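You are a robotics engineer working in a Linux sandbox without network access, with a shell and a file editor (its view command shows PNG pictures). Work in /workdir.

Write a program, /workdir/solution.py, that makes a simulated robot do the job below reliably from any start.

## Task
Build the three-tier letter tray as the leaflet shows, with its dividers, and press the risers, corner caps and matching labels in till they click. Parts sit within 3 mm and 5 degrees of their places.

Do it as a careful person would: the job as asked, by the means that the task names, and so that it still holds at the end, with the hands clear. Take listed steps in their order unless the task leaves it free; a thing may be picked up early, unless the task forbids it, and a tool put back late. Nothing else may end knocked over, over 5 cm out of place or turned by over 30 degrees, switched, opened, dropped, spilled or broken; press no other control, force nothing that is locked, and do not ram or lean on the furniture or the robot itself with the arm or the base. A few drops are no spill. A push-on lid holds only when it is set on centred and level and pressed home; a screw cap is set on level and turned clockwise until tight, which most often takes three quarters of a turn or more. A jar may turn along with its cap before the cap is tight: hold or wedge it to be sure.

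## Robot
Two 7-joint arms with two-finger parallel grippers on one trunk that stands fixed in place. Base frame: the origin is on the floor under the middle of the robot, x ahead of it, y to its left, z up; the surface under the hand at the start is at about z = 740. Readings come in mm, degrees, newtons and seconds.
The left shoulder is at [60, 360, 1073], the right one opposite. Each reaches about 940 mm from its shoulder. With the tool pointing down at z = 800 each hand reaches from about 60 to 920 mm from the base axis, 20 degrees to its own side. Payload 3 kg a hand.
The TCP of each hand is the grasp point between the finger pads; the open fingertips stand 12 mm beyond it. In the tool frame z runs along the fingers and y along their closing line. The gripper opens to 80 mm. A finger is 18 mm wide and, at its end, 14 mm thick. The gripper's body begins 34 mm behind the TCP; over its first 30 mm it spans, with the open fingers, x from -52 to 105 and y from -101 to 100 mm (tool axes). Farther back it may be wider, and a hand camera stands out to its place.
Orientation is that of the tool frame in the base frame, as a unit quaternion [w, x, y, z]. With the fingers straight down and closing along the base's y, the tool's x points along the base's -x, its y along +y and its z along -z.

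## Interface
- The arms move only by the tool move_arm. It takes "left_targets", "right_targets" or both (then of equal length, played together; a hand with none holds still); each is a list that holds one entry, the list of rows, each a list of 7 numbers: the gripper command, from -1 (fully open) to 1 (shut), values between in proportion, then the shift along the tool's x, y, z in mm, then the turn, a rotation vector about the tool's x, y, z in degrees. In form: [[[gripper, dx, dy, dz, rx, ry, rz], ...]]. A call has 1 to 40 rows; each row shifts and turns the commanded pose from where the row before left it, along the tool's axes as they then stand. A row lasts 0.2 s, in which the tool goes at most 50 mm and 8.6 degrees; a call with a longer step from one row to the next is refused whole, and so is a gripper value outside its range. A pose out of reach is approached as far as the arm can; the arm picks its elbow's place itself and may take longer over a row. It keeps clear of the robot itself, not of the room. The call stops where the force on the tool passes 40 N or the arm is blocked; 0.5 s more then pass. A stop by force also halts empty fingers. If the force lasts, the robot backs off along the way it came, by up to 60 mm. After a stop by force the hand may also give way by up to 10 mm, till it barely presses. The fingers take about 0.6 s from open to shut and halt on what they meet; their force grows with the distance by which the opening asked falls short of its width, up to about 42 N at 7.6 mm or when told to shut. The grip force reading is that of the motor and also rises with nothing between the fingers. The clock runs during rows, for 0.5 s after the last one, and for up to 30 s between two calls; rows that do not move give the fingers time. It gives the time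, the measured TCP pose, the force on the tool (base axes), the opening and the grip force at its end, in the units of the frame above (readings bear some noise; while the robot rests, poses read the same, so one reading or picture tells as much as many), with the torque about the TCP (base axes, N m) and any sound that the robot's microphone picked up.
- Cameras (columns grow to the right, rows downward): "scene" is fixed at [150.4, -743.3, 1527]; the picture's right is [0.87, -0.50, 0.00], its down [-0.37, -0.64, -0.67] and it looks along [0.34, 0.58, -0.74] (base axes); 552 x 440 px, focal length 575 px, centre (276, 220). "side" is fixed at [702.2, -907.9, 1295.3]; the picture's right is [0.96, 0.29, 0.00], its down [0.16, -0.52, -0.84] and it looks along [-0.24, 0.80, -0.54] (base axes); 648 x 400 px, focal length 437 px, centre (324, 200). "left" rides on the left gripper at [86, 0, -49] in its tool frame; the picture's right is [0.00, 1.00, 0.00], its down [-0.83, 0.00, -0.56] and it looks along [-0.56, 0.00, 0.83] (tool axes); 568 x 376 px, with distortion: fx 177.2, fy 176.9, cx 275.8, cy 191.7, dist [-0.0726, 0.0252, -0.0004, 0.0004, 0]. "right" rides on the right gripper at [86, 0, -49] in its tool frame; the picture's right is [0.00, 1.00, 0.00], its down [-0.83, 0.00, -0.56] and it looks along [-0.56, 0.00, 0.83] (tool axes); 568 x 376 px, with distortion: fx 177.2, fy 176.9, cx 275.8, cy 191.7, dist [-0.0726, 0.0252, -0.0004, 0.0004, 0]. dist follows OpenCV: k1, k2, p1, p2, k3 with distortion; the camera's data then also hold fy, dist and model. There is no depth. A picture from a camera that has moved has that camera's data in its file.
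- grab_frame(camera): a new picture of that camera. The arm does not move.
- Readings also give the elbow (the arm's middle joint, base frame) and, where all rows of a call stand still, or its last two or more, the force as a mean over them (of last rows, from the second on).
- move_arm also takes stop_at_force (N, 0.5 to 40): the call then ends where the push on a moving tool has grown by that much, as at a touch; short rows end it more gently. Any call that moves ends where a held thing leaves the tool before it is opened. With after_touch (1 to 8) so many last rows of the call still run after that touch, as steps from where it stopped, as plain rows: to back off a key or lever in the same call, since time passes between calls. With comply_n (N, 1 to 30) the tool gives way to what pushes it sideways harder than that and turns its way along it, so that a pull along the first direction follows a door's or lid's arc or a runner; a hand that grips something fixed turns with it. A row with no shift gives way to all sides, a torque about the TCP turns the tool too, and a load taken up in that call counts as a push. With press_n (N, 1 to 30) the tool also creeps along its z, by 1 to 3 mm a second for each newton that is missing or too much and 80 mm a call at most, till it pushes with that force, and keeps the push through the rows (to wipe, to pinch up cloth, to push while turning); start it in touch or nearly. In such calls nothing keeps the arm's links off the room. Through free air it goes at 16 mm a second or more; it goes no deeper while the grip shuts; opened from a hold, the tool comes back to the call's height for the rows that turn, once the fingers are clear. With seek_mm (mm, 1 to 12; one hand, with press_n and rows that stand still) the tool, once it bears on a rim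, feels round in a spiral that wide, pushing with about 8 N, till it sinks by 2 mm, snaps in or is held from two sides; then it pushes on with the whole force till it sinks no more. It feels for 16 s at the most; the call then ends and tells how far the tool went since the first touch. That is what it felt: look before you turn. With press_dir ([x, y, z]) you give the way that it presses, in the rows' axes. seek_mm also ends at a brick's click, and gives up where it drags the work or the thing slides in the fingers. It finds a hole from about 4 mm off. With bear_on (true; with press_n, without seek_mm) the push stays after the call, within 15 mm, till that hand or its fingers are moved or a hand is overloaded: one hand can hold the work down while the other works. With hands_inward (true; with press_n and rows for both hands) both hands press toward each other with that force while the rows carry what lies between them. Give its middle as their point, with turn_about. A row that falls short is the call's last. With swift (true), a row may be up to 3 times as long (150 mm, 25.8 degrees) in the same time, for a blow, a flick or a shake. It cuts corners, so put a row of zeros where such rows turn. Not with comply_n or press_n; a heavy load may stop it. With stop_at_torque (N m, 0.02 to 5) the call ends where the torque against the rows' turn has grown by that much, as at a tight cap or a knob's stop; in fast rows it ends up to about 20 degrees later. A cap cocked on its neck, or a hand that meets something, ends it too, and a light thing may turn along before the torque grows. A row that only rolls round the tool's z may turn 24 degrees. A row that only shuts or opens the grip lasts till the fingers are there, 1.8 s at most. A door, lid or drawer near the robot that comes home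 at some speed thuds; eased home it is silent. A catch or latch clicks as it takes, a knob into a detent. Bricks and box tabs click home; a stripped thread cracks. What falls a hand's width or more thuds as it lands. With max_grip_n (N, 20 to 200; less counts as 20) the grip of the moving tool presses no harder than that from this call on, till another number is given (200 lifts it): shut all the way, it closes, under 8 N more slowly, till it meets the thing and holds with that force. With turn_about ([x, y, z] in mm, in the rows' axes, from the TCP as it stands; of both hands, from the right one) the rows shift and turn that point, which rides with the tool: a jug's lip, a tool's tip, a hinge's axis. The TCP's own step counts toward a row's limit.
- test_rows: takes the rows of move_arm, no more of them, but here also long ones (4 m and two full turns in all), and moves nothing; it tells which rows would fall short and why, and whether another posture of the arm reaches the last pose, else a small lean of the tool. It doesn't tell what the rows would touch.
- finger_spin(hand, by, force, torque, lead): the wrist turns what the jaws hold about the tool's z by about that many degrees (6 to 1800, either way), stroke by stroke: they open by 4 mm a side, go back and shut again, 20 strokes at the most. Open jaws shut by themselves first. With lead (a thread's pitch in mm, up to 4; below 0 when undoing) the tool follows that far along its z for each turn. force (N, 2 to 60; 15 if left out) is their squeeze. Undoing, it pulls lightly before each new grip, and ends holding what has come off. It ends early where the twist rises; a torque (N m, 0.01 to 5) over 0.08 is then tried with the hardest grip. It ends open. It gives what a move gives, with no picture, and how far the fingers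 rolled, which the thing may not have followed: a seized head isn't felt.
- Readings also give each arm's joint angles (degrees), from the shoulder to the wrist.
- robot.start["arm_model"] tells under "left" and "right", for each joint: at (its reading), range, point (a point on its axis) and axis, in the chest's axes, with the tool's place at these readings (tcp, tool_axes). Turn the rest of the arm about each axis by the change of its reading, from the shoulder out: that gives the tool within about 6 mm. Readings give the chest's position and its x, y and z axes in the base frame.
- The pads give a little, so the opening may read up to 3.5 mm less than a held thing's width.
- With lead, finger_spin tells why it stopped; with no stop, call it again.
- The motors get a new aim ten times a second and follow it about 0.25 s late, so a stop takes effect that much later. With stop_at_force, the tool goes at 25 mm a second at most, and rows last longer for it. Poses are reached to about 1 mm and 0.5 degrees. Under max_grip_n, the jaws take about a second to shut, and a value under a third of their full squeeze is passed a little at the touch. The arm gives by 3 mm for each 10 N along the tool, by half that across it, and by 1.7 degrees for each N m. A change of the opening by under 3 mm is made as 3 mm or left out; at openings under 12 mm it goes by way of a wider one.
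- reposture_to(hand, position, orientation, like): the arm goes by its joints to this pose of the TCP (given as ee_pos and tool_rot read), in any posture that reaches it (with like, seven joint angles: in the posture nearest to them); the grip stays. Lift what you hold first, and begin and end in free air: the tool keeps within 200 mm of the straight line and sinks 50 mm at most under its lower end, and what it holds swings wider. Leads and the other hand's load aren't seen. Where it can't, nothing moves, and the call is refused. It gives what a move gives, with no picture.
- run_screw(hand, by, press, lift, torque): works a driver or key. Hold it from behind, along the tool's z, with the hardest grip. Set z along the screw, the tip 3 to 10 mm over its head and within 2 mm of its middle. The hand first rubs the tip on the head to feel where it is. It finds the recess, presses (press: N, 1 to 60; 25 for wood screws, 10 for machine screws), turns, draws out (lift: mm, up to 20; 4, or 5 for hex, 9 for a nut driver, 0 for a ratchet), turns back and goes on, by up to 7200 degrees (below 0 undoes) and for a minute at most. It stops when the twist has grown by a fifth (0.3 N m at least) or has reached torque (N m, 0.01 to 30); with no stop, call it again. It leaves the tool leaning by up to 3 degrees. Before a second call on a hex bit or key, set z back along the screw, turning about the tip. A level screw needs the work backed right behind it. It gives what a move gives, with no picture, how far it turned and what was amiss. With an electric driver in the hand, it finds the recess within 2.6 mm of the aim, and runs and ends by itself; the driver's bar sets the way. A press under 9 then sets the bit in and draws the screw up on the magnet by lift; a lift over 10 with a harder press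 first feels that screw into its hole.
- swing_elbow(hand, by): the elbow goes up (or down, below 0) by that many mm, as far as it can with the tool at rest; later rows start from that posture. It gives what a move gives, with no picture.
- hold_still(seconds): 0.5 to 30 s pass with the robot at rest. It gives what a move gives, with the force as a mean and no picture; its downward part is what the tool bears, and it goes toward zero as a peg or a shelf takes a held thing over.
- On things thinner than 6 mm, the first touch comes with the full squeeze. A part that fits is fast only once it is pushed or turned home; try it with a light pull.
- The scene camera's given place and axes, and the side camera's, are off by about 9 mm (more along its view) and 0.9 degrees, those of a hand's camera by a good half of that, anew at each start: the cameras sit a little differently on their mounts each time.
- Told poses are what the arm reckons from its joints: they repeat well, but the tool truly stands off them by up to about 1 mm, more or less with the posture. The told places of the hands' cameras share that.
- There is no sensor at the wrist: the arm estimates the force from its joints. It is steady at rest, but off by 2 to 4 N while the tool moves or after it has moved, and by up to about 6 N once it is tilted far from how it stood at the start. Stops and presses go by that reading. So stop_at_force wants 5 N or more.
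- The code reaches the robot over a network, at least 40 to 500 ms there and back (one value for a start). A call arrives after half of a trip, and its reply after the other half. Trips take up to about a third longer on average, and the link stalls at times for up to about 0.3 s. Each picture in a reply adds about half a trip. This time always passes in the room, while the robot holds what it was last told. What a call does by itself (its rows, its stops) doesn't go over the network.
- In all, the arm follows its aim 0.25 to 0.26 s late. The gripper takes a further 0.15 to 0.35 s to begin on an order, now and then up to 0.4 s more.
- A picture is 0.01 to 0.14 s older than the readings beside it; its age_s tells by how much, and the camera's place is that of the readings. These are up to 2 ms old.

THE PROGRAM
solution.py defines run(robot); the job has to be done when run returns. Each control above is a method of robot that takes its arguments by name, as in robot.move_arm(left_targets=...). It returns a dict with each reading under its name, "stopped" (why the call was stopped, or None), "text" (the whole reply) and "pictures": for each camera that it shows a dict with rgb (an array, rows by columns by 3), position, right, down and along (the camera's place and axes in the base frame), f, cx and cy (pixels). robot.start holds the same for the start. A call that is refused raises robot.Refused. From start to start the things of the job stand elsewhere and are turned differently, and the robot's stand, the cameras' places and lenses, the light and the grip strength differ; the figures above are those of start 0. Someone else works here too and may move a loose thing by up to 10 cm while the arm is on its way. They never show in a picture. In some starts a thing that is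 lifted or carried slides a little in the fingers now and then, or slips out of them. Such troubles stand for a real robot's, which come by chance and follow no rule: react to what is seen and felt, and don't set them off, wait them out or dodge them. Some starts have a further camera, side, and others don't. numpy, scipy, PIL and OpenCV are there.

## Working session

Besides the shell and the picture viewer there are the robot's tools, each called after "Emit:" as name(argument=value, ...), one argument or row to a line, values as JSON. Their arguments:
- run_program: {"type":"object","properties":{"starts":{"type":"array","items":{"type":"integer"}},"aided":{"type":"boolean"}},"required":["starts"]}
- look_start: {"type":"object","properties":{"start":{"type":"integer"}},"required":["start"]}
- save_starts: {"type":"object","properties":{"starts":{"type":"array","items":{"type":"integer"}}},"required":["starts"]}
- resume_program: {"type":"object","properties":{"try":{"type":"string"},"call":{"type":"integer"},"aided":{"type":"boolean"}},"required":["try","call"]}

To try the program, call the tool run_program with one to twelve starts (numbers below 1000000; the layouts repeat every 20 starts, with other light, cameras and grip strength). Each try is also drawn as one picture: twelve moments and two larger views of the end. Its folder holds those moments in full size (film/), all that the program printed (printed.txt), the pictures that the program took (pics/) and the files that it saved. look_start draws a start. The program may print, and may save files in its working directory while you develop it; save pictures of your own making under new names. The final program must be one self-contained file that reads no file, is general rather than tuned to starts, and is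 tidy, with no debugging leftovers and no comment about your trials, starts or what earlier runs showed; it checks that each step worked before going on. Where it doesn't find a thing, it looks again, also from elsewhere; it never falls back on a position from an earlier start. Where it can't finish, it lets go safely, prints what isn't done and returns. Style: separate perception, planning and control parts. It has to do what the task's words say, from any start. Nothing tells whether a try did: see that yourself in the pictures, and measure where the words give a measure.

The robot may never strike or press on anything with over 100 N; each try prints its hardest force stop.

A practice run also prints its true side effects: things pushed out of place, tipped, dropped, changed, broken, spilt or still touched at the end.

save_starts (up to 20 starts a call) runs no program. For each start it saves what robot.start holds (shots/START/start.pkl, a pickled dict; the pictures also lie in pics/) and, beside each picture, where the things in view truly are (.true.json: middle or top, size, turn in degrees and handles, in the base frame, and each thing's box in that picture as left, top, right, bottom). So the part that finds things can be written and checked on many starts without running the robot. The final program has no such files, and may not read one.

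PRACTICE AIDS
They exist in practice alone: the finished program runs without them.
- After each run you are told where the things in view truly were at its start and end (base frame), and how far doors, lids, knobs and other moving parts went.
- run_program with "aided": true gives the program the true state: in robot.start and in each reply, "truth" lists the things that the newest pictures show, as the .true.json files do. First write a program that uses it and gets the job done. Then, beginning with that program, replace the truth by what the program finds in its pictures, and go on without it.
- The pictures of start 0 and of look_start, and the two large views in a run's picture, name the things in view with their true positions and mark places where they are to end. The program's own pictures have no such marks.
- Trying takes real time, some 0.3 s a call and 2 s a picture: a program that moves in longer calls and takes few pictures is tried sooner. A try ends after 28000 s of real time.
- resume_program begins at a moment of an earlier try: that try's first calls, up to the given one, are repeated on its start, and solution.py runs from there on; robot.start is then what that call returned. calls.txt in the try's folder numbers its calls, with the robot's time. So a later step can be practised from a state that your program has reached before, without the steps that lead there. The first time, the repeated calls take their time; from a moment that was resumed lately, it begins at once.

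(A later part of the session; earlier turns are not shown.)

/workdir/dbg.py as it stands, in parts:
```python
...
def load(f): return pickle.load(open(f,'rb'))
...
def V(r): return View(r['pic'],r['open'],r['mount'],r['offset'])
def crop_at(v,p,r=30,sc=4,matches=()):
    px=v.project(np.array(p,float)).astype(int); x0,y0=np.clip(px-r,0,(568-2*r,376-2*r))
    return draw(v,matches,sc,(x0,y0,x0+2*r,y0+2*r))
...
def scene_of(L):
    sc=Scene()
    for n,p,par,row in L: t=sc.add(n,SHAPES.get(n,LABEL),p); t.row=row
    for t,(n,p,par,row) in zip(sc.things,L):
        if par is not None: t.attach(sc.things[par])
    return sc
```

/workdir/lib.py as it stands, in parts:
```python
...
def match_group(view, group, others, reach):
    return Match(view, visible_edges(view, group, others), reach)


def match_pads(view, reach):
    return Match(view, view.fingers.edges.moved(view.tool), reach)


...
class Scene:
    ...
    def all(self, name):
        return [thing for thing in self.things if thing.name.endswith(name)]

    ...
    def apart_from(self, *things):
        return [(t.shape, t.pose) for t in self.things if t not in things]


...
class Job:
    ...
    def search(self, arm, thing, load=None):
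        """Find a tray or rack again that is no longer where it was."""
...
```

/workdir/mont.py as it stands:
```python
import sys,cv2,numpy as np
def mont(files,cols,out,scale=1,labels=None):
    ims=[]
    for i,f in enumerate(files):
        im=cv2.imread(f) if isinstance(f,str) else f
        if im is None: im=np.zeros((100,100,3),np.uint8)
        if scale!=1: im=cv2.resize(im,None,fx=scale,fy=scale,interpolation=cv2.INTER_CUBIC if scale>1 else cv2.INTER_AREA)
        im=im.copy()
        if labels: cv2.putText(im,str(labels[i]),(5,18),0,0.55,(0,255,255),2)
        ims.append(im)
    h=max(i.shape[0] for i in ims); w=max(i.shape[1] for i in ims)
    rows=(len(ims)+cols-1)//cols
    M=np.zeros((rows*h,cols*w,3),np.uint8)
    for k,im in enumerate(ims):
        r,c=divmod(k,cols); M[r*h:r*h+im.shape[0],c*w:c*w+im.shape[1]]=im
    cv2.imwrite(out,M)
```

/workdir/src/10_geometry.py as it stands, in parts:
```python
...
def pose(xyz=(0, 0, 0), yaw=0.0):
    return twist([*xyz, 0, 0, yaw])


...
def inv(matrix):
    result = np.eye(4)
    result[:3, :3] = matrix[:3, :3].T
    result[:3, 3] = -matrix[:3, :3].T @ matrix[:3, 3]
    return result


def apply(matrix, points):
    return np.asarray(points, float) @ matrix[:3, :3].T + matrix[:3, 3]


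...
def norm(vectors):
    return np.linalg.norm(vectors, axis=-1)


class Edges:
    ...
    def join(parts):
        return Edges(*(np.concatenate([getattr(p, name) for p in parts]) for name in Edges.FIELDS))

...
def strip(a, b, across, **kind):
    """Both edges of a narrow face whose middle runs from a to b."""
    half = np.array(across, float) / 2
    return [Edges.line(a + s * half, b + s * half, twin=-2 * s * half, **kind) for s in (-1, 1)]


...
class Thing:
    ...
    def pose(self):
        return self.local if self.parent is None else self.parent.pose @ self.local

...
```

Emit:
run_program(
  starts=[7,9,10,11,12,13,14,15,16,17],
  aided=true,
)

```text
start 7: the program crashed; ended at 981 s after 608 calls; force stops 0; side effects: none; picture: runs/019_start7/film.png
truly, at the start (base frame, mm): teal letter tray middle [485.0, -39.0, 756.0], turned -91.0 degrees; orange letter tray middle [587.0, 362.0, 755.0], turned 69.0 degrees; cream letter tray middle [487.0, -444.0, 755.0], turned 92.0 degrees; tray divider middle [528.0, 177.0, 765.0], turned 0.0 degrees; tray divider middle [528.0, -237.0, 765.0], turned 0.0 degrees; aluminium riser middle [325.0, 123.0, 777.0], turned -90.0 degrees; aluminium riser middle [325.0, -183.0, 777.0], turned -90.0 degrees; aluminium riser middle [375.0, 123.0, 777.0], turned -90.0 degrees; aluminium riser middle [375.0, -183.0, 777.0], turned -90.0 degrees; teal label tab middle [322.0, 177.0, 760.0], turned 0.0 degrees; aluminium riser middle [425.0, 123.0, 777.0], turned -90.0 degrees; aluminium riser middle [425.0, -183.0, 777.0], turned -90.0 degrees; aluminium riser middle [475.0, 123.0, 777.0], turned -90.0 degrees; aluminium riser middle [475.0, -183.0, 777.0], turned -90.0 degrees; orange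 label tab middle [322.0, -237.0, 760.0], turned 0.0 degrees; corner cap middle [525.0, 123.0, 756.0], turned -90.0 degrees
truly, at the end (base frame, mm): teal letter tray middle [484.0, -40.0, 756.0], turned -91.0 degrees; orange letter tray middle [484.0, -39.0, 829.0], turned -91.0 degrees; cream letter tray middle [484.0, -39.0, 901.0], turned -91.0 degrees; tray divider middle [528.0, 177.0, 765.0], turned 0.0 degrees; tray divider middle [528.0, -237.0, 765.0], turned 0.0 degrees; aluminium riser middle [393.0, 50.0, 795.0], turned -121.0 degrees; aluminium riser middle [389.0, -126.0, 867.0], turned 179.0 degrees; aluminium riser middle [393.0, 50.0, 867.0], turned 179.0 degrees; teal label tab middle [374.0, -38.0, 762.0], turned -91.0 degrees; aluminium riser middle [589.0, 46.0, 867.0], turned 28.0 degrees; aluminium riser middle [585.0, -130.0, 795.0], turned -92.0 degrees; aluminium riser middle [589.0, 46.0, 795.0], turned 28.0 degrees; aluminium riser middle [389.0, -126.0, 795.0], turned -136.0 degrees; orange label tab middle [374.0, -37.0, 834.0], turned 89.0 degrees; corner cap middle [350.0, 286.0, 757.0], turned -123.0 degrees; corner cap middle [525.0, -183.0, 756.0], turned -90.0 degrees
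TROUBLE 607 cap the cap does not find its seat
not finished: the cap does not find its seat
Traceback (most recent call last):
  File "solution.py", line 1419, in run
    job.park(arm)
    ~~~~~~~~^^^^^
  File "solution.py", line 1247, in park
    arm.move(at_height(arm.tool, max(1040, arm.tool[2, 3])), rest)
    ~~~~~~~~^^^^^^^^^^^^^^^^^^^^^^^^^^^^^^^^^^^^^^^^^^^^^^^^^^^^^^
  File "solution.py", line 1182, in move
    raise Trouble(f"the {self.side} arm was stopped: {stopped}")
<run_path>.Trouble: the left arm was stopped: stopped in row 15 (left hand): the held thing left the tool; the commanded pose is now the measured one

start 9: the program ran to its end; ended at 914 s after 576 calls; force stops 0; side effects: tray plug is still touched; picture: runs/019_start9/film.png
truly, at the start (base frame, mm): teal letter tray middle [490.0, -30.0, 756.0], turned -90.0 degrees; orange letter tray middle [457.0, 380.0, 755.0], turned 120.0 degrees; cream letter tray middle [470.0, -436.0, 755.0], turned -2.0 degrees; tray divider middle [529.0, 162.0, 765.0], turned -2.0 degrees; tray divider middle [528.0, -237.0, 765.0], turned 0.0 degrees; aluminium riser middle [324.0, 115.0, 777.0], turned -92.0 degrees; aluminium riser middle [325.0, -183.0, 777.0], turned -90.0 degrees; aluminium riser middle [374.0, 113.0, 777.0], turned -92.0 degrees; aluminium riser middle [375.0, -183.0, 777.0], turned -90.0 degrees; teal label tab middle [323.0, 169.0, 760.0], turned -2.0 degrees; aluminium riser middle [424.0, 112.0, 777.0], turned -92.0 degrees; aluminium riser middle [425.0, -183.0, 777.0], turned -90.0 degrees; aluminium riser middle [474.0, 110.0, 777.0], turned -92.0 degrees; aluminium riser middle [475.0, -183.0, 777.0], turned -90.0 degrees; orange label tab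 middle [322.0, -237.0, 760.0], turned 0.0 degrees; corner cap middle [524.0, 109.0, 756.0], turned -92.0 degrees
truly, at the end (base frame, mm): teal letter tray middle [489.0, -26.0, 756.0], turned -91.0 degrees; orange letter tray middle [489.0, -25.0, 829.0], turned -91.0 degrees; cream letter tray middle [488.0, -25.0, 901.0], turned -91.0 degrees; tray divider middle [529.0, 162.0, 765.0], turned -2.0 degrees; tray divider middle [528.0, -236.0, 765.0], turned 0.0 degrees; aluminium riser middle [398.0, 64.0, 795.0], turned -122.0 degrees; aluminium riser middle [394.0, -111.0, 867.0], turned -106.0 degrees; aluminium riser middle [594.0, 61.0, 867.0], turned -108.0 degrees; aluminium riser middle [398.0, 65.0, 867.0], turned -79.0 degrees; teal label tab middle [378.0, -23.0, 762.0], turned -91.0 degrees; aluminium riser middle [590.0, -115.0, 867.0], turned -61.0 degrees; aluminium riser middle [590.0, -116.0, 795.0], turned -31.0 degrees; aluminium riser middle [594.0, 60.0, 795.0], turned 74.0 degrees; aluminium riser middle [394.0, -112.0, 795.0], turned -137.0 degrees; orange label tab middle [378.0, -23.0, 834.0], turned 89.0 degrees; corner cap middle [524.0, 109.0, 756.0], turned -92.0 degrees
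TROUBLE 380 cream label no way to take a cream label
TROUBLE 574 cap the cap does not find its seat
not finished: the cap does not find its seat

start 10: the program ran to its end; ended at 994 s after 661 calls; force stops 0; side effects: tray plug is still touched; picture: runs/019_start10/film.png
truly, at the start (base frame, mm): teal letter tray middle [519.0, 16.0, 756.0], turned -81.0 degrees; orange letter tray middle [577.0, 415.0, 755.0], turned -109.0 degrees; cream letter tray middle [432.0, -450.0, 755.0], turned -8.0 degrees; tray divider middle [528.0, 227.0, 765.0], turned 0.0 degrees; tray divider middle [528.0, -187.0, 765.0], turned 0.0 degrees; aluminium riser middle [325.0, 173.0, 777.0], turned -90.0 degrees; aluminium riser middle [325.0, -133.0, 777.0], turned -90.0 degrees; aluminium riser middle [375.0, 173.0, 777.0], turned -90.0 degrees; aluminium riser middle [375.0, -133.0, 777.0], turned -90.0 degrees; teal label tab middle [322.0, 227.0, 760.0], turned 0.0 degrees; aluminium riser middle [425.0, 173.0, 777.0], turned -90.0 degrees; aluminium riser middle [425.0, -133.0, 777.0], turned -90.0 degrees; aluminium riser middle [475.0, 173.0, 777.0], turned -90.0 degrees; aluminium riser middle [475.0, -133.0, 777.0], turned -90.0 degrees; orange label tab middle [322.0, -187.0, 760.0], turned 0.0 degrees; corner cap middle [507.0, 255.0, 749.0], turned -63.0 degrees
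truly, at the end (base frame, mm): teal letter tray middle [516.0, 15.0, 756.0], turned -80.0 degrees; orange letter tray middle [516.0, 15.0, 829.0], turned -80.0 degrees; cream letter tray middle [516.0, 15.0, 901.0], turned -80.0 degrees; tray divider middle [528.0, 226.0, 765.0], turned 0.0 degrees; tray divider middle [528.0, -187.0, 765.0], turned 0.0 degrees; aluminium riser middle [602.0, 120.0, 867.0], turned -65.0 degrees; aluminium riser middle [633.0, -54.0, 795.0], turned 161.0 degrees; aluminium riser middle [409.0, 86.0, 867.0], turned -170.0 degrees; aluminium riser middle [440.0, -88.0, 867.0], turned -144.0 degrees; teal label tab middle [407.0, -5.0, 762.0], turned -80.0 degrees; aluminium riser middle [602.0, 119.0, 795.0], turned -171.0 degrees; aluminium riser middle [633.0, -54.0, 867.0], turned -140.0 degrees; aluminium riser middle [409.0, 85.0, 795.0], turned -172.0 degrees; aluminium riser middle [440.0, -88.0, 795.0], turned -96.0 degrees; orange label tab middle [407.0, -4.0, 834.0], turned 100.0 degrees; corner cap middle [300.0, -620.0, 1056.0], turned 140.0 degrees
TROUBLE 659 cap the cap does not find its seat
not finished: the cap does not find its seat

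start 11: the program ran to its end; ended at 430 s after 231 calls; force stops 0; side effects: tray mid is still touched; picture: runs/019_start11/film.png
truly, at the start (base frame, mm): teal letter tray middle [465.0, 23.0, 756.0], turned -83.0 degrees; orange letter tray middle [439.0, 442.0, 755.0], turned -103.0 degrees; cream letter tray middle [419.0, -373.0, 755.0], turned -68.0 degrees; tray divider middle [528.0, 227.0, 765.0], turned 0.0 degrees; tray divider middle [528.0, -187.0, 765.0], turned 0.0 degrees; aluminium riser middle [325.0, 173.0, 777.0], turned -90.0 degrees; aluminium riser middle [325.0, -133.0, 777.0], turned -90.0 degrees; aluminium riser middle [375.0, 173.0, 777.0], turned -90.0 degrees; aluminium riser middle [375.0, -133.0, 777.0], turned -90.0 degrees; teal label tab middle [322.0, 227.0, 760.0], turned 0.0 degrees; aluminium riser middle [425.0, 173.0, 777.0], turned -90.0 degrees; aluminium riser middle [425.0, -133.0, 777.0], turned -90.0 degrees; aluminium riser middle [475.0, 173.0, 777.0], turned -90.0 degrees; aluminium riser middle [475.0, -133.0, 777.0], turned -90.0 degrees; orange label tab middle [322.0, -187.0, 760.0], turned 0.0 degrees; corner cap middle [525.0, 173.0, 756.0], turned -90.0 degrees
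truly, at the end (base frame, mm): teal letter tray middle [465.0, -8.0, 756.0], turned -83.0 degrees; orange letter tray middle [361.0, 570.0, 1057.0], turned -45.0 degrees; cream letter tray middle [419.0, -373.0, 755.0], turned -68.0 degrees; tray divider middle [528.0, 227.0, 765.0], turned 0.0 degrees; tray divider middle [528.0, -187.0, 765.0], turned 0.0 degrees; aluminium riser middle [325.0, 173.0, 777.0], turned -90.0 degrees; aluminium riser middle [384.0, -106.0, 795.0], turned -173.0 degrees; aluminium riser middle [363.0, 69.0, 795.0], turned -172.0 degrees; aluminium riser middle [375.0, -133.0, 777.0], turned -90.0 degrees; teal label tab middle [356.0, -21.0, 762.0], turned -83.0 degrees; aluminium riser middle [425.0, 173.0, 777.0], turned -90.0 degrees; aluminium riser middle [425.0, -133.0, 777.0], turned -90.0 degrees; aluminium riser middle [557.0, 92.0, 795.0], turned 112.0 degrees; aluminium riser middle [578.0, -83.0, 795.0], turned -84.0 degrees; orange label tab middle [322.0, -187.0, 760.0], turned 0.0 degrees; corner cap middle [525.0, 173.0, 756.0], turned -90.0 degrees
TROUBLE 229 orange tray the teal tray is not to be found
not finished: the teal tray is not to be found

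start 12: the program ran to its end; ended at 1029 s after 663 calls; force stops 0; side effects: tray plug is still touched; picture: runs/019_start12/film.png
truly, at the start (base frame, mm): teal letter tray middle [461.0, 18.0, 756.0], turned -94.0 degrees; orange letter tray middle [531.0, 455.0, 755.0], turned -140.0 degrees; cream letter tray middle [431.0, -371.0, 755.0], turned -15.0 degrees; tray divider middle [532.0, 222.0, 765.0], turned -1.0 degrees; tray divider middle [528.0, -187.0, 765.0], turned 0.0 degrees; aluminium riser middle [328.0, 172.0, 777.0], turned -91.0 degrees; aluminium riser middle [325.0, -133.0, 777.0], turned -90.0 degrees; aluminium riser middle [378.0, 171.0, 777.0], turned -91.0 degrees; aluminium riser middle [375.0, -133.0, 777.0], turned -90.0 degrees; teal label tab middle [326.0, 226.0, 760.0], turned -1.0 degrees; aluminium riser middle [428.0, 170.0, 777.0], turned -91.0 degrees; aluminium riser middle [425.0, -133.0, 777.0], turned -90.0 degrees; aluminium riser middle [478.0, 169.0, 777.0], turned -91.0 degrees; aluminium riser middle [475.0, -133.0, 777.0], turned -90.0 degrees; orange label tab middle [322.0, -187.0, 760.0], turned 0.0 degrees; corner cap middle [484.0, 257.0, 749.0], turned 141.0 degrees
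truly, at the end (base frame, mm): teal letter tray middle [461.0, 17.0, 756.0], turned -94.0 degrees; orange letter tray middle [461.0, 17.0, 829.0], turned -94.0 degrees; cream letter tray middle [461.0, 17.0, 901.0], turned -94.0 degrees; tray divider middle [532.0, 222.0, 765.0], turned -1.0 degrees; tray divider middle [528.0, -187.0, 765.0], turned 0.0 degrees; aluminium riser middle [375.0, 111.0, 795.0], turned -110.0 degrees; aluminium riser middle [362.0, -64.0, 795.0], turned 176.0 degrees; aluminium riser middle [375.0, 112.0, 867.0], turned 176.0 degrees; aluminium riser middle [571.0, 97.0, 867.0], turned -94.0 degrees; teal label tab middle [351.0, 25.0, 762.0], turned -94.0 degrees; aluminium riser middle [362.0, -64.0, 867.0], turned 161.0 degrees; aluminium riser middle [557.0, -78.0, 867.0], turned -110.0 degrees; aluminium riser middle [570.0, 97.0, 795.0], turned 131.0 degrees; aluminium riser middle [557.0, -78.0, 795.0], turned -139.0 degrees; orange label tab middle [351.0, 25.0, 834.0], turned 86.0 degrees; corner cap middle [484.0, 257.0, 749.0], turned 141.0 degrees
TROUBLE 661 cap the cap does not find its seat
not finished: the cap does not find its seat

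start 13: the program ran to its end; ended at 423 s after 206 calls; force stops 0; side effects: none; picture: runs/019_start13/film.png
truly, at the start (base frame, mm): teal letter tray middle [488.0, 15.0, 756.0], turned -93.0 degrees; orange letter tray middle [447.0, 453.0, 755.0], turned 104.0 degrees; cream letter tray middle [469.0, -449.0, 755.0], turned -140.0 degrees; tray divider middle [534.0, 226.0, 765.0], turned 0.0 degrees; tray divider middle [528.0, -187.0, 765.0], turned 0.0 degrees; aluminium riser middle [331.0, 170.0, 777.0], turned -90.0 degrees; aluminium riser middle [325.0, -133.0, 777.0], turned -90.0 degrees; aluminium riser middle [381.0, 171.0, 777.0], turned -90.0 degrees; aluminium riser middle [375.0, -133.0, 777.0], turned -90.0 degrees; teal label tab middle [328.0, 224.0, 760.0], turned 0.0 degrees; aluminium riser middle [431.0, 171.0, 777.0], turned -90.0 degrees; aluminium riser middle [425.0, -133.0, 777.0], turned -90.0 degrees; aluminium riser middle [481.0, 172.0, 777.0], turned -90.0 degrees; aluminium riser middle [475.0, -133.0, 777.0], turned -90.0 degrees; orange label tab middle [322.0, -187.0, 760.0], turned 0.0 degrees; corner cap middle [526.0, 259.0, 749.0], turned 175.0 degrees
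truly, at the end (base frame, mm): teal letter tray middle [488.0, 15.0, 756.0], turned -93.0 degrees; orange letter tray middle [452.0, 441.0, 755.0], turned 104.0 degrees; cream letter tray middle [469.0, -449.0, 755.0], turned -140.0 degrees; tray divider middle [534.0, 226.0, 765.0], turned 0.0 degrees; tray divider middle [528.0, -187.0, 765.0], turned 0.0 degrees; aluminium riser middle [400.0, 107.0, 795.0], turned -108.0 degrees; aluminium riser middle [391.0, -69.0, 795.0], turned 178.0 degrees; aluminium riser middle [381.0, 171.0, 777.0], turned -90.0 degrees; aluminium riser middle [375.0, -133.0, 777.0], turned -90.0 degrees; teal label tab middle [378.0, 20.0, 762.0], turned -92.0 degrees; aluminium riser middle [431.0, 171.0, 777.0], turned -90.0 degrees; aluminium riser middle [425.0, -133.0, 777.0], turned -90.0 degrees; aluminium riser middle [595.0, 98.0, 795.0], turned -49.0 degrees; aluminium riser middle [587.0, -78.0, 795.0], turned -78.0 degrees; orange label tab middle [322.0, -187.0, 760.0], turned 0.0 degrees; corner cap middle [526.0, 259.0, 749.0], turned 175.0 degrees
TROUBLE 188 orange tray the left arm was stopped: stopped in row 4 (left hand): the held thing left the tool; the commanded 
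not finished: the left arm was stopped: stopped in row 4 (left hand): the held thing left the tool; the commanded pose is now the measured one

start 14: the program ran to its end; ended at 1030 s after 689 calls; force stops 0; side effects: tray plug is still touched; picture: runs/019_start14/film.png
truly, at the start (base frame, mm): teal letter tray middle [455.0, -25.0, 756.0], turned -97.0 degrees; orange letter tray middle [471.0, 381.0, 755.0], turned 153.0 degrees; cream letter tray middle [463.0, -430.0, 755.0], turned 79.0 degrees; tray divider middle [528.0, 177.0, 765.0], turned 0.0 degrees; tray divider middle [528.0, -237.0, 765.0], turned 0.0 degrees; aluminium riser middle [325.0, 123.0, 777.0], turned -90.0 degrees; aluminium riser middle [325.0, -183.0, 777.0], turned -90.0 degrees; aluminium riser middle [375.0, 123.0, 777.0], turned -90.0 degrees; aluminium riser middle [375.0, -183.0, 777.0], turned -90.0 degrees; teal label tab middle [322.0, 177.0, 760.0], turned 0.0 degrees; aluminium riser middle [425.0, 123.0, 777.0], turned -90.0 degrees; aluminium riser middle [425.0, -183.0, 777.0], turned -90.0 degrees; aluminium riser middle [475.0, 123.0, 777.0], turned -90.0 degrees; aluminium riser middle [475.0, -183.0, 777.0], turned -90.0 degrees; orange label tab middle [322.0, -237.0, 760.0], turned 0.0 degrees; corner cap middle [525.0, 123.0, 756.0], turned -90.0 degrees
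truly, at the end (base frame, mm): teal letter tray middle [454.0, -23.0, 756.0], turned -98.0 degrees; orange letter tray middle [454.0, -22.0, 829.0], turned -98.0 degrees; cream letter tray middle [454.0, -22.0, 901.0], turned -98.0 degrees; tray divider middle [528.0, 177.0, 765.0], turned 0.0 degrees; tray divider middle [528.0, -237.0, 765.0], turned 0.0 degrees; aluminium riser middle [374.0, 77.0, 795.0], turned -85.0 degrees; aluminium riser middle [374.0, 78.0, 867.0], turned 67.0 degrees; aluminium riser middle [544.0, -123.0, 867.0], turned -83.0 degrees; aluminium riser middle [350.0, -97.0, 795.0], turned -129.0 degrees; teal label tab middle [345.0, -8.0, 762.0], turned 82.0 degrees; aluminium riser middle [568.0, 51.0, 867.0], turned -7.0 degrees; aluminium riser middle [350.0, -97.0, 867.0], turned -173.0 degrees; aluminium riser middle [568.0, 51.0, 795.0], turned -113.0 degrees; aluminium riser middle [544.0, -124.0, 795.0], turned -8.0 degrees; orange label tab middle [345.0, -7.0, 834.0], turned 82.0 degrees; corner cap middle [374.0, 78.0, 918.0], turned -173.0 degrees
TROUBLE 687 cap the cap does not find its seat
not finished: the cap does not find its seat

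start 15: the program ran to its end; ended at 911 s after 482 calls; force stops 0; side effects: none; picture: runs/019_start15/film.png
truly, at the start (base frame, mm): teal letter tray middle [490.0, 20.0, 756.0], turned -90.0 degrees; orange letter tray middle [399.0, 455.0, 755.0], turned 50.0 degrees; cream letter tray middle [441.0, -380.0, 755.0], turned -86.0 degrees; tray divider middle [528.0, 227.0, 765.0], turned 0.0 degrees; tray divider middle [529.0, -169.0, 765.0], turned 1.0 degrees; aluminium riser middle [325.0, 173.0, 777.0], turned -90.0 degrees; aluminium riser middle [326.0, -118.0, 777.0], turned -89.0 degrees; aluminium riser middle [375.0, 173.0, 777.0], turned -90.0 degrees; aluminium riser middle [376.0, -117.0, 777.0], turned -89.0 degrees; teal label tab middle [322.0, 227.0, 760.0], turned 0.0 degrees; aluminium riser middle [425.0, 173.0, 777.0], turned -90.0 degrees; aluminium riser middle [426.0, -117.0, 777.0], turned -89.0 degrees; aluminium riser middle [475.0, 173.0, 777.0], turned -90.0 degrees; aluminium riser middle [476.0, -116.0, 777.0], turned -89.0 degrees; orange label tab middle [324.0, -172.0, 760.0], turned 1.0 degrees; corner cap middle [522.0, 145.0, 749.0], turned -136.0 degrees
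truly, at the end (base frame, mm): teal letter tray middle [490.0, 22.0, 756.0], turned -91.0 degrees; orange letter tray middle [490.0, 21.0, 829.0], turned -91.0 degrees; cream letter tray middle [491.0, 21.0, 901.0], turned -91.0 degrees; tray divider middle [466.0, 21.0, 909.0], turned -91.0 degrees; tray divider middle [536.0, 20.0, 909.0], turned 89.0 degrees; aluminium riser middle [397.0, -66.0, 867.0], turned 74.0 degrees; aluminium riser middle [397.0, -65.0, 795.0], turned 180.0 degrees; aluminium riser middle [399.0, 110.0, 867.0], turned 180.0 degrees; aluminium riser middle [595.0, 108.0, 867.0], turned -90.0 degrees; teal label tab middle [380.0, 23.0, 762.0], turned -90.0 degrees; aluminium riser middle [595.0, 109.0, 795.0], turned 74.0 degrees; aluminium riser middle [593.0, -68.0, 867.0], turned -136.0 degrees; aluminium riser middle [399.0, 111.0, 795.0], turned 179.0 degrees; aluminium riser middle [592.0, -67.0, 795.0], turned 108.0 degrees; orange label tab middle [380.0, 22.0, 834.0], turned 89.0 degrees; corner cap middle [522.0, 145.0, 749.0], turned -136.0 degrees

start 16: the program ran to its end; ended at 1036 s after 680 calls; force stops 0; side effects: tray plug is still touched; picture: runs/019_start16/film.png
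truly, at the start (base frame, mm): teal letter tray middle [479.0, 19.0, 756.0], turned -85.0 degrees; orange letter tray middle [500.0, 464.0, 755.0], turned 116.0 degrees; cream letter tray middle [441.0, -418.0, 755.0], turned 17.0 degrees; tray divider middle [525.0, 217.0, 765.0], turned -1.0 degrees; tray divider middle [538.0, -180.0, 765.0], turned -1.0 degrees; aluminium riser middle [321.0, 167.0, 777.0], turned -91.0 degrees; aluminium riser middle [336.0, -121.0, 777.0], turned -91.0 degrees; aluminium riser middle [371.0, 166.0, 777.0], turned -91.0 degrees; aluminium riser middle [386.0, -122.0, 777.0], turned -91.0 degrees; teal label tab middle [319.0, 221.0, 760.0], turned -1.0 degrees; aluminium riser middle [421.0, 165.0, 777.0], turned -91.0 degrees; aluminium riser middle [436.0, -123.0, 777.0], turned -91.0 degrees; aluminium riser middle [471.0, 164.0, 777.0], turned -91.0 degrees; aluminium riser middle [486.0, -125.0, 777.0], turned -91.0 degrees; orange label tab middle [332.0, -175.0, 760.0], turned -1.0 degrees; corner cap middle [521.0, 163.0, 756.0], turned -91.0 degrees
truly, at the end (base frame, mm): teal letter tray middle [479.0, 18.0, 756.0], turned -85.0 degrees; orange letter tray middle [480.0, 17.0, 829.0], turned -85.0 degrees; cream letter tray middle [479.0, 17.0, 901.0], turned -85.0 degrees; tray divider middle [525.0, 217.0, 765.0], turned -1.0 degrees; tray divider middle [538.0, -180.0, 765.0], turned -1.0 degrees; aluminium riser middle [379.0, 96.0, 867.0], turned -85.0 degrees; aluminium riser middle [395.0, -78.0, 795.0], turned -174.0 degrees; aluminium riser middle [395.0, -79.0, 867.0], turned -55.0 degrees; aluminium riser middle [574.0, 114.0, 867.0], turned -71.0 degrees; teal label tab middle [369.0, 8.0, 762.0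], turned -85.0 degrees; aluminium riser middle [574.0, 115.0, 795.0], turned -41.0 degrees; aluminium riser middle [590.0, -61.0, 867.0], turned -145.0 degrees; aluminium riser middle [379.0, 97.0, 795.0], turned -175.0 degrees; aluminium riser middle [590.0, -61.0, 795.0], turned 34.0 degrees; orange label tab middle [370.0, 7.0, 834.0], turned 95.0 degrees; corner cap middle [300.0, 619.0, 1050.0], turned 43.0 degrees
TROUBLE 678 cap the cap does not find its seat
not finished: the cap does not find its seat

start 17: the program ran to its end; ended at 1094 s after 714 calls; force stops 0; side effects: tray plug is still touched; picture: runs/019_start17/film.png
truly, at the start (base frame, mm): teal letter tray middle [480.0, 22.0, 756.0], turned 101.0 degrees; orange letter tray middle [458.0, 447.0, 755.0], turned 152.0 degrees; cream letter tray middle [478.0, -451.0, 755.0], turned 97.0 degrees; tray divider middle [528.0, 227.0, 765.0], turned 0.0 degrees; tray divider middle [528.0, -187.0, 765.0], turned 0.0 degrees; aluminium riser middle [325.0, 173.0, 777.0], turned -90.0 degrees; aluminium riser middle [325.0, -133.0, 777.0], turned -90.0 degrees; aluminium riser middle [375.0, 173.0, 777.0], turned -90.0 degrees; aluminium riser middle [375.0, -133.0, 777.0], turned -90.0 degrees; teal label tab middle [322.0, 227.0, 760.0], turned 0.0 degrees; aluminium riser middle [425.0, 173.0, 777.0], turned -90.0 degrees; aluminium riser middle [425.0, -133.0, 777.0], turned -90.0 degrees; aluminium riser middle [475.0, 173.0, 777.0], turned -90.0 degrees; aluminium riser middle [475.0, -133.0, 777.0], turned -90.0 degrees; orange label tab middle [322.0, -187.0, 760.0], turned 0.0 degrees; corner cap middle [525.0, 173.0, 756.0], turned -90.0 degrees
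truly, at the end (base frame, mm): teal letter tray middle [482.0, 20.0, 756.0], turned 101.0 degrees; orange letter tray middle [482.0, 20.0, 829.0], turned 101.0 degrees; cream letter tray middle [482.0, 20.0, 901.0], turned 101.0 degrees; tray divider middle [528.0, 227.0, 765.0], turned 0.0 degrees; tray divider middle [528.0, -187.0, 765.0], turned 0.0 degrees; aluminium riser middle [556.0, 124.0, 867.0], turned 176.0 degrees; aluminium riser middle [589.0, -49.0, 867.0], turned 116.0 degrees; aluminium riser middle [397.0, -86.0, 867.0], turned 10.0 degrees; aluminium riser middle [364.0, 87.0, 867.0], turned -155.0 degrees; teal label tab middle [590.0, 41.0, 762.0], turned -79.0 degrees; aluminium riser middle [364.0, 87.0, 795.0], turned 117.0 degrees; aluminium riser middle [397.0, -86.0, 795.0], turned 10.0 degrees; aluminium riser middle [556.0, 124.0, 795.0], turned 71.0 degrees; aluminium riser middle [590.0, -49.0, 795.0], turned -141.0 degrees; orange label tab middle [322.0, -187.0, 760.0], turned 0.0 degrees; corner cap middle [590.0, -49.0, 918.0], turned -21.0 degrees
TROUBLE 225 orange label the right arm was stopped: out of reach
TROUBLE 712 cap the cap does not find its seat
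not finished: the cap does not find its seat
```

```bash
cd /workdir; cat > ev.py <<'EOF'
import sys,re,glob,numpy as np
for d in sorted(glob.glob(f'runs/{sys.argv[1]}_start*'),key=lambda s:int(s.split('start')[1])):
    out=[];n=0;pecks=0
    for l in open(d+'/log.txt'):
        if 'TOOK' in l: n+=1; cur=l.split('TOOK ')[1].split(' [')[0]
        if ' touch ' in l: pecks+=1
        m=re.search(r'^\[(\d+)\]\s+(held|refit) (.*?) \[(.*?)\] (\S+) (\S+)',l)
        if m:
            v=np.array(m[4].split(),float)
            if np.abs(v[:3]).max()>3.5 or np.abs(v[3:]).max()>3 or float(m[5])<.55: out.append(f'{m[1]} {m[2]} {m[3]} {v.round().astype(int).tolist()} {m[5]}')
        if 'left the tool' in l or 'thud' in l or 'reach' in l: 
            if '#' in l: out.append(l.strip()[:130]+' @'+cur)
    print(d,n,'taken',pecks,'touches'); print('   '+'\n   '.join(out[:int(sys.argv[2]) if len(sys.argv)>2 else 7]))
EOF
python ev.py 019; grep -A14 "TOOK cap" runs/019_start16/log.txt | cut -c1-140 | head -24
```

```text
runs/019_start7 14 taken 26 touches
   [608]   # ['heard: thud', 'stopped in row 15 (left hand): the held thing left the tool; the commanded pose is now the measured one @cap
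runs/019_start9 13 taken 26 touches
   261 held riser [3, 0, -3, -1, 8, 0] 0.91
   407 held cap [-1, 0, -3, 0, 5, 0] 0.96
runs/019_start10 14 taken 30 touches
   203 refit teal tray [6, 1, 0, 0, 0, 0] 0.95
   214 refit teal tray [-7, -2, 0, 0, 0, 0] 0.82
   309 held riser [7, 0, -7, 0, 20, 0] 0.61
   326 held riser [-4, 0, -1, 0, -11, 0] 0.97
   480 held cap [-1, 0, -4, 0, 15, 0] 0.97
   497 held cap [0, 0, -1, 0, 3, 0] 0.97
   497 refit cream tray [-4, -6, 0, -1, 0, -1] 0.69
runs/019_start11 6 taken 7 touches
   177 refit orange tray [-1, -7, 0, 0, 0, -2] 0.11
   198 held orange tray [-1, -1, -4, 2, 0, 0] 0.64
   223 refit teal tray [2, 6, 0, 0, 0, -2] 0.15
   229 refit teal tray [1, -2, 0, 0, 0, 2] 0.17
   229 refit teal tray [0, -1, 0, 0, 0, 3] 0.16
   229 refit teal tray [-6, -9, -3, 0, 0, -2] 0.22
   229 refit teal tray [0, -3, -1, 0, 0, 0] 0.18
runs/019_start12 14 taken 30 touches
   233 held orange label [5, 0, -3, 1, 11, 0] 0.77
runs/019_start13 6 taken 5 touches
   [188]   # ['stopped in row 4 (left hand): the held thing left the tool; the commanded pose is now the measured one'] @orange tray
runs/019_start14 16 taken 29 touches
   340 held riser [2, 0, -1, 0, 4, 0] 0.81
   357 held riser [2, 0, -2, 0, 5, 0] 0.70
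runs/019_start15 16 taken 16 touches
   161 held riser [-1, 0, 25, 0, 0, 0] 0.91
runs/019_start16 14 taken 29 touches
   177 refit orange tray [5, -8, 0, 0, 0, 3] 0.05
runs/019_start17 14 taken 31 touches
   189 refit orange tray [-8, -8, 0, 0, 0, -4] 0.10
   [225]   # ['right hand out of reach, approached as far as the arm can: row 36 (row 36: joint 2, 4 at its end (1 is at the shoulder @orange tray
[478] TOOK cap [518.37 163.47 754.  ] left [-91. -12.  -0.] open 16.8 cpu 67
[480]   held cap [-2.04  0.13  1.59 -0.13  0.42  0.  ] 0.85 72
[480]   refit cream tray [ 1.52 -0.3  -1.18  0.19 -0.1  -0.19] 0.81 352
[488]   touch [-0.09  0.06  9.09] -> [0.01 0.06 4.99] F [-1.4  1.9  0.9] [-175.  -13.   -0.] True
[490]   press (12,) False [-0.59  0.18  4.88] F [-0.4  1.1  4.8]
[493]   press (20,) False [-1.34  0.48  3.87] F [0.8 1.1 8.4]
[496]   held cap [-1.17 -0.01 -0.38 -0.07 -0.98  0.  ] 0.78 65
[496]   refit cream tray [-0.29 -0.27 -1.09  0.04 -0.18  0.09] 0.77 315
[505]   touch [-0.49  0.03  9.05] -> [-0.49  0.03  4.85] F [ 0.8  1.4 -0.2] [-175.  -11.   -0.] True
[507]   press (12,) False [-1.48  0.68  4.2 ] F [1.5 0.6 5. ]
[510]   press (20,) False [-2.04  1.44  3.6 ] F [1.8 1.8 8.7]
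[513]   held cap [-0.48 -0.03 -0.64 -0.09 -1.19  0.01] 0.76 63
[513]   refit cream tray [-0.    0.12 -1.37  0.05 -0.19  0.04] 0.79 319
[522]   touch [0.53 0.03 9.27] -> [0.35 0.21 4.67] F [-0.5  1.3 -0.4] [-175.  -10.   -0.] True
[524]   press (12,) False [-0.7   1.18  4.19] F [0.2 2.2 6.5]
```

```bash
cd /workdir; for s in 7 9 10 12 14 17; do echo == $s; grep -A3 "TOOK cap" runs/019_start$s/log.txt | grep -v "refit\|--" | cut -c1-120; done; cat > t16.py <<'EOF'
import sys
from dbg import *
run=sys.argv[1]; ims=[]
for c in sys.argv[2:]:
    r=load(f'runs/{run}/v{int(c):04d}.pkl'); v=V(r); sc=scene_of(r['scene'])
    ms=[match_group(v,[(t.shape,t.pose)],sc.apart_from(t),1.5) for t in sc.things if norm(t.pose[:3,3]-v.tool[:3,3])<160]
    p=apply(v.tool,(0,0,22))
    ims+=[crop_at(v,p,55,4),crop_at(v,p,55,4,ms)]
cv2.imwrite('v/a.png',np.vstack([np.hstack(ims[0::2]),np.hstack(ims[1::2])]))
EOF
python t16.py 019_start16 480 491 494 496
```

```text
== 7
[411] TOOK cap [524.2  123.27 754.  ] left [-90. -12.   0.] open 16.6 cpu 59
[413]   held cap [-1.65 -0.21  1.    0.31  0.5  -0.01] 0.84 63
[420]   touch [0.2  0.12 8.88] -> [-0.11  0.71  5.58] F [1.6 0.1 2.2] [179. -12.   0.] True
== 9
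[391] TOOK cap [ 523.78 -182.04  754.  ] right [ 90. -12.  -0.] open 16.8 cpu 63
[393]   held cap [-1.38 -0.19  1.46  0.2   0.26 -0.01] 0.84 63
[399]   touch [ 0.14 -0.11  9.87] -> [ 0.14 -0.21  4.77] F [-2.  -0.8  1.8] [ -1. -12.   0.] True
== 10
[461] TOOK cap [ 525.04 -133.54  754.  ] right [ 90. -12.   0.] open 16.8 cpu 64
[463]   held cap [-2.95  0.21  2.58 -0.18  0.56  0.01] 0.90 67
[472]   touch [ 0.3  -0.3   9.38] -> [ 0.23 -0.22  4.69] F [ 1.3 -1.5  0.5] [ 55. -12.  -0.] True
== 12
[465] TOOK cap [578.18 166.   754.  ] left [-91. -12.  -0.] open 17.0 cpu 65
[467]   held cap [-1.69  0.22  1.33 -0.25  1.15  0.01] 0.98 78
[474]   touch [0.03 0.03 9.39] -> [0.08 0.29 5.39] F [-2.1 -1.5  1.6] [-169.  -13.   -1.] True
== 14
[434] TOOK cap [523.95 124.13 754.  ] left [-90. -12.  -0.] open 16.8 cpu 63
[436]   held cap [-0.98 -0.01  0.95  0.01  0.15 -0.  ] 0.88 71
[444]   touch [-0.09  0.14  8.87] -> [ 0.12  0.21 -1.23] F [ 0.3 -2.4  2.5] [-173.  -12.   -0.] True
[461] TOOK cap [574.25 124.15 754.  ] left [-90. -12.  -0.] open 16.8 cpu 65
[463]   held cap [-1.78 -0.06  2.09  0.1   1.2  -0.  ] 0.85 67
[469]   touch [-0.1  -0.2   9.67] -> [-0.11  0.34  4.77] F [0.  0.4 2.8] [-113.  -13.   -0.] True
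[491] TOOK cap [ 524.07 -183.62  754.  ] right [105. -12.   0.] open 17.0 cpu 67
[493]   held cap [-2.42  0.52  1.88 -0.87 -0.11  0.03] 0.92 69
[499]   touch [-0.1   0.21 10.35] -> [-0.38  0.17  4.55] F [-0.9  0.8  1.4] [ 37. -12.  -1.] True
== 17
[395] TOOK cap [523.83 172.52 754.  ] left [-105.  -12.   -0.] open 16.8 cpu 70
[397]   held cap [-3.27 -0.16  2.7   0.08  0.49 -0.  ] 0.86 71
[403]   touch [-0.1  -0.22 10.57] -> [ 0.2  -0.14  4.17] F [ 0.6 -1.1  1.4] [-34. -12.   0.] True
[521] TOOK cap [576.64 173.84 754.  ] left [-75. -12.  -0.] open 16.8 cpu 74
[523]   held cap [-3.04 -0.05  2.66  0.08  0.58 -0.  ] 0.86 70
[532]   touch [-0.11  0.21  9.06] -> [-0.29  0.3   4.56] F [-1.   0.   0.7] [-63. -12.   0.] True
```

```bash
cd /workdir; cat > t19.py <<'EOF'
from dbg import *
L=[(7,413),(9,393),(10,463),(12,467),(14,436),(14,463),(14,493),(16,480),(17,397),(17,523)]
ims=[]
for s,c in L:
    r=load(f'runs/019_start{s}/v{c:04d}.pkl'); v=V(r); sc=scene_of(r['scene'])
    t=min(sc.all('cap'),key=lambda t:norm(t.pose[:3,3]-v.tool[:3,3]))
    m=match_group(v,[(t.shape,t.pose)],sc.apart_from(t),4)
    z=apply(inv(t.pose),m.point)[:,2]; up=m.offset*-m.normal[:,1]; steep=abs(m.normal[:,1])>.8
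    print(s,c,[round(float(np.median(up[k&steep])),2) if (k&steep).any() else None for k in (z<-5,abs(z)<.1,z>8)],[ (x['name'][:6],x['centre'] if 'centre' in x else x) for x in r['truth'] if 'cap' in x['name']][:0], t.pose[:3,3])
    pm=match_pads(v,3); print('     pads',np.round([np.median((pm.offset*-pm.normal[:,1])[abs(pm.normal[:,1])>.8]),np.median((pm.offset*pm.normal[:,0])[abs(pm.normal[:,0])>.8])],2))
    ims.append(crop_at(v,apply(v.tool,(0,0,10)),40,4,[m,pm]))
cv2.imwrite('v/a.png',np.vstack([np.hstack(ims[:5]),np.hstack(ims[5:])]))
print(r['truth'][0])
EOF
python t19.py
```

```text
7 413 [-0.41, -0.42, 0.7] [] [392.53  52.02 957.3 ]
     pads [-0.11 -0.07]
9 393 [0.07, 0.22, 1.04] [] [396.91  63.88 957.8 ]
     pads [-0.08 -0.04]
10 463 [-0.03, -0.01, 1.64] [] [406.31  82.72 956.9 ]
     pads [-0.11  0.08]
12 467 [-0.26, -0.5, 0.64] [] [374.4  112.14 956.6 ]
     pads [0.   0.05]
14 436 [0.06, 0.21, 0.65] [] [371.2   78.91 957.  ]
     pads [-0.76 -0.11]
14 463 [-0.25, 0.22, 1.44] [] [349.26 -95.69 958.5 ]
     pads [-0.45 -0.07]
14 493 [-1.17, -0.55, 0.13] [] [567.34  52.61 956.6 ]
     pads [-0.14  0.04]
16 480 [0.22, 0.18, 1.51] [] [379.63  98.05 957.5 ]
     pads [-0.08 -0.01]
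17 397 [-0.65, -0.44, 1.19] [] [589.57 -49.01 957.6 ]
     pads [-0.01  0.04]
17 523 [-0.77, -0.62, 1.15] [] [551.87 127.24 957.4 ]
     pads [-0.16  0.08]
{'name': 'teal letter tray', 'centre': [481.0, 20.0, 756.0], 'size': [194.0, 232.0, 32.0], 'yaw': 101.0, 'tilt': 0, 'foot_top_z': [740.0, 772.0]}
```

View /workdir/v/a.png

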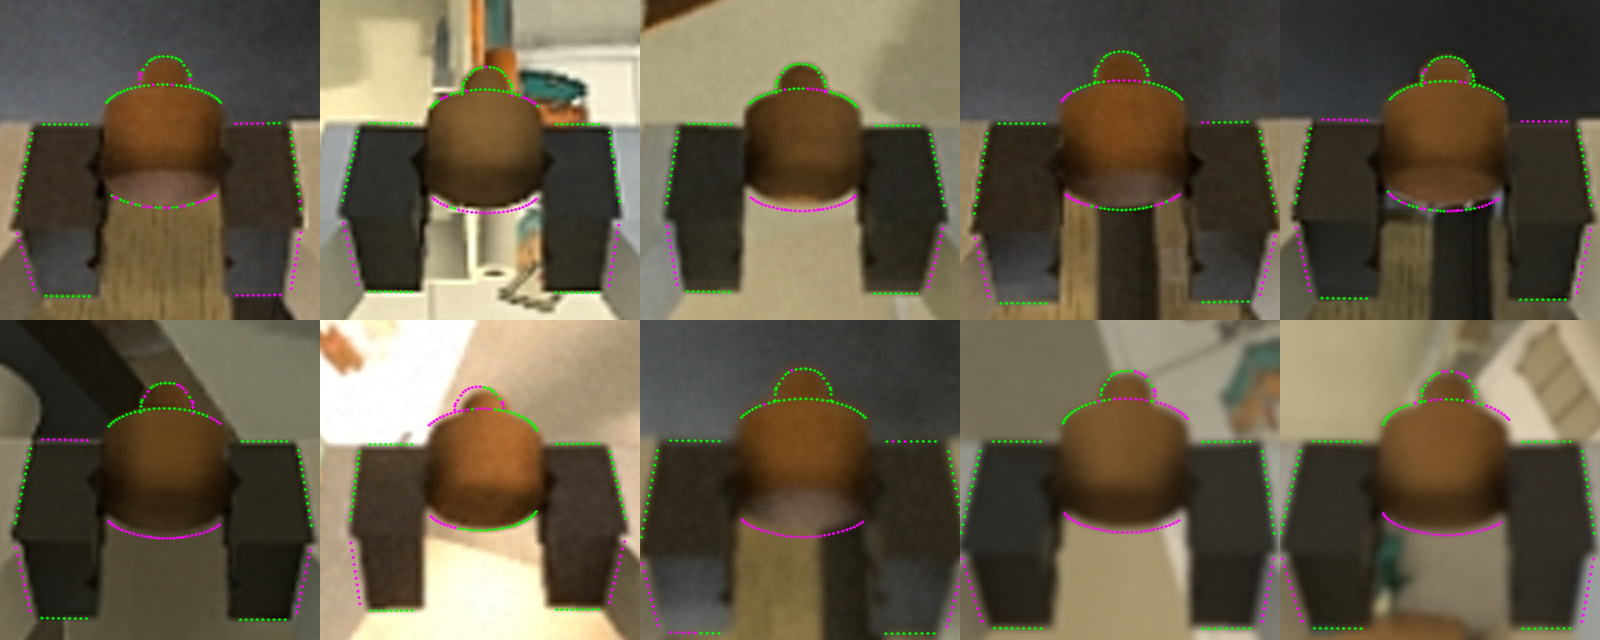

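```bash
cd /workdir; f(){ echo "== $1"; awk -F'[][]' -v a=$2 -v b=$3 '$2>=a && $2<=b' runs/019_start$1/log.txt | grep -v "refit rack" | cut -c1-125; }; f 9 240 275; f 10 185 225; f 10 292 335; f 12 215 245; f 13 175 190;  f 11 172 223
```

```text
== 9
[245] TOOK riser [ 375.8 -182.6  754. ] right [30. -0.  0.] open 13.3 cpu 43
[247]   held riser [-0.19 -0.04  0.36 -0.06 -0.52  0.  ] 0.91 128
[247]   refit orange tray [-3.28 -1.71  0.16 -0.15  0.21 -0.08] 0.71 319
[253]   touch [0.1  0.12 9.63] -> [-0.02 -0.45  6.13] F [ 0.  -0.6  0.9] [43.  0.  0.] True
[255]   press (20,) False [1.7  0.07 5.84] F [-0.5  1.5  6.3]
[258]   press (26,) False [3.23 0.37 3.14] F [0.7 2.6 7.9]
[261]   held riser [ 3.2   0.28 -2.91 -0.52  8.24  0.03] 0.91 122
[261]   refit orange tray [ 2.02  1.94 -1.69  0.14 -0.13  0.6 ] 0.82 331
[267]   touch [ 0.22 -0.06  9.69] -> [ 0.22 -0.2  -0.31] F [-1.1  0.   0.6] [44. -8. -1.] True
[268]   # ['heard: snap']
[269]   press (20,) True [ 1.63  0.62 -1.8 ] F [-2.7  1.  10.2]
[273]   refit orange tray [-0.2   0.48 -1.54  0.   -0.09 -0.13] 0.87 503
== 10
[185]   touch [0.4  0.44 9.  ] -> [0.03 0.62 0.8 ] F [ 2.7 -0.2 -0.3] [39.  0. -0.] True
[186]   # ['heard: snap']
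[187]   press (20,) True [ 1.79 -0.12 -0.79] F [-1.  -1.6 10.9]
[191]   refit teal tray [-1.53 -2.26 -0.6   0.1   0.08  1.77] 0.88 409
[195]   refit orange tray [ 0.54 -0.16 -0.05  0.02  0.01 -0.03] 0.89 414
[201] TOOK orange tray [580.94 412.91 740.  ] left [-19.   0.  -0.] open 2.8 cpu 41
[203]   held orange tray [-0.27  0.02  0.46 -0.45 -0.1  -0.03] 0.82 153
[203]   refit teal tray [ 5.57  0.68 -0.    0.   -0.   -0.24] 0.95 38
[212]   touch [ 0.13  0.23 12.17] -> [ 0.18  0.52 11.07] F [-1.2 -0.7 -2.1] [10.  0. -1.] True
[214]   held orange tray [-0.01 -0.01 -0.14 -0.05 -0.07  0.  ] 0.77 144
[214]   refit teal tray [-6.9  -1.79 -0.5  -0.04  0.23  0.11] 0.82 175
[223]   touch [ 0.27 -0.41 11.99] -> [0.26 0.1  5.49] F [-1.6  0.2 -1.8] [10.  0. -1.] True
[225]   press (7,) False [ 0.58 -0.02 -0.53] F [-1.7 -0.4  2.2]
== 10
[292]   held riser [-0.8   0.06  0.17 -0.09  0.1   0.  ] 0.89 127
[292]   refit orange tray [ 0.64  0.96 -0.66 -0.13 -0.04 -0.29] 0.87 485
[301]   touch [-0.25  0.9   9.33] -> [-0.64  1.08  6.53] F [ 1.9 -0.2  0.8] [-20.  -0.   0.] True
[303]   press (20,) False [0.35 1.43 5.83] F [ 4.  -0.6  4.1]
[306]   press (26,) False [ 1.63  1.07 -0.56] F [ 1.5 -3.   8.4]
[309]   held riser [ 7.21  0.12 -6.59  0.08 19.56 -0.02] 0.61 89
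[309]   refit orange tray [ 0.25  0.04 -0.46 -0.18 -0.17 -0.18] 0.84 386
[318]   touch [ 0.75 -0.75  8.9 ] -> [ 0.26 -0.29  4.8 ] F [ 1.  -0.7  2.5] [-20. -19.   0.] True
[320]   press (20,) False [0.26 0.19 4.7 ] F [-1.3 -0.4  6. ]
[323]   press (26,) False [0.51 0.19 4.7 ] F [ 0.4 -0.7  5.1]
[326]   held riser [ -4.43  -0.17  -0.79  -0.   -11.45   0.  ] 0.97 116
[326]   refit orange tray [-0.43  0.78 -0.98 -0.12 -0.03  0.08] 0.78 435
[335]   touch [ 0.74 -0.88  9.2 ] -> [ 0.95 -0.27  5.4 ] F [ 1.7 -2.9  1. ] [-20.  -7.   0.] True
== 12
[222]   touch [-0.68  0.18  9.48] -> [-0.62 -0.61  6.48] F [-1.1  2.  -1.8] [86.  0.  0.] True
[224]   press (15,) False [ 2.01 -0.97  1.28] F [-2.4  7.3  5.4]
[227]   press (20,) False [ 1.32 -0.64  1.29] F [-3.   4.2  5.1]
[230]   press (26,) False [ 1.01 -0.87  0.19] F [-2.9  3.4  7.3]
[233]   held orange label [ 4.9  -0.38 -3.28  0.77 10.89  0.47] 0.77 115
[233]   refit orange tray [-0.16 -0.29 -0.49 -0.15  0.03 -0.17] 0.87 269
[242]   touch [-0.72  0.25  9.28] -> [-0.02  0.4   7.38] F [-1.6  1.4 -0.7] [ 86. -11.   1.] True
[244]   held orange label [ 0.22 -0.41 -0.1   0.71 -0.03  0.06] 0.68 102
[244]   refit orange tray [ 0.03  0.13 -0.54 -0.11  0.06  0.03] 0.75 231
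== 13
[175]   refit teal tray [-0.25 -0.44 -0.32  0.09  0.17  0.53] 0.86 493
[179]   refit orange tray [ 0.06  0.18 -0.51 -0.07 -0.07  0.09] 0.89 322
[187] TOOK orange tray [441.1  451.56 740.  ] left [14.  0. -0.] open 2.9 cpu 37
[188]   # ['stopped in row 4 (left hand): the held thing left the tool; the commanded pose is now the measured one']
[188] TROUBLE orange tray the left arm was stopped: stopped in row 4 (left hand): the held thing left the tool; the commanded
== 11
[173]   refit teal tray [-0.09 -0.31 -0.91  0.19  0.1   0.43] 0.90 459
[177]   refit orange tray [-1.43 -7.24 -0.31 -0.01  0.08 -2.33] 0.11 46
[183]   refit orange tray [ 0.61 -1.75 -0.14  0.08  0.01 -0.63] 0.99 750
[187]   refit orange tray [-0.59 -0.11 -0.4   0.03  0.01 -0.01] 0.84 369
[196] TOOK orange tray [444.33 440.35 740.  ] left [-12.   0.   0.] open 2.9 cpu 38
[198]   held orange tray [-0.55 -0.51 -4.12  1.85 -0.41 -0.19] 0.64 85
[198]   refit teal tray [-0.39 -1.62 -0.07 -0.01  0.01 -0.28] 0.90 72
[207]   touch [-0.33 -0.16 12.22] -> [-0.11 -0.01  4.15] F [-0.2  0.5 -0.2] [7. 0. 1.] True
[209]   press (7,) False [ 0.03 -0.43  2.19] F [-1.6  1.4  2.6]
[212]   held orange tray [-0.32 -0.22 -1.88  0.7  -0.86 -0.05] 0.67 89
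[212]   refit teal tray [-2.05 -2.54 -0.09 -0.01  0.    0.4 ] 0.88 52
[218]   touch [-0.13  0.17 12.36] -> [-0.3  -0.63  5.62] F [-0.9  0.7  1.9] [7. 1. 1.] True
[220]   press (7,) False [ 0.23 -0.03  4.02] F [-0.5  0.   2.5]
[223]   held orange tray [ 0.03 -0.14 -0.38 -0.23 -0.9   0.15] 0.69 90
[223]   refit teal tray [ 2.09  6.01 -0.15 -0.01  0.04 -1.67] 0.15 28
```

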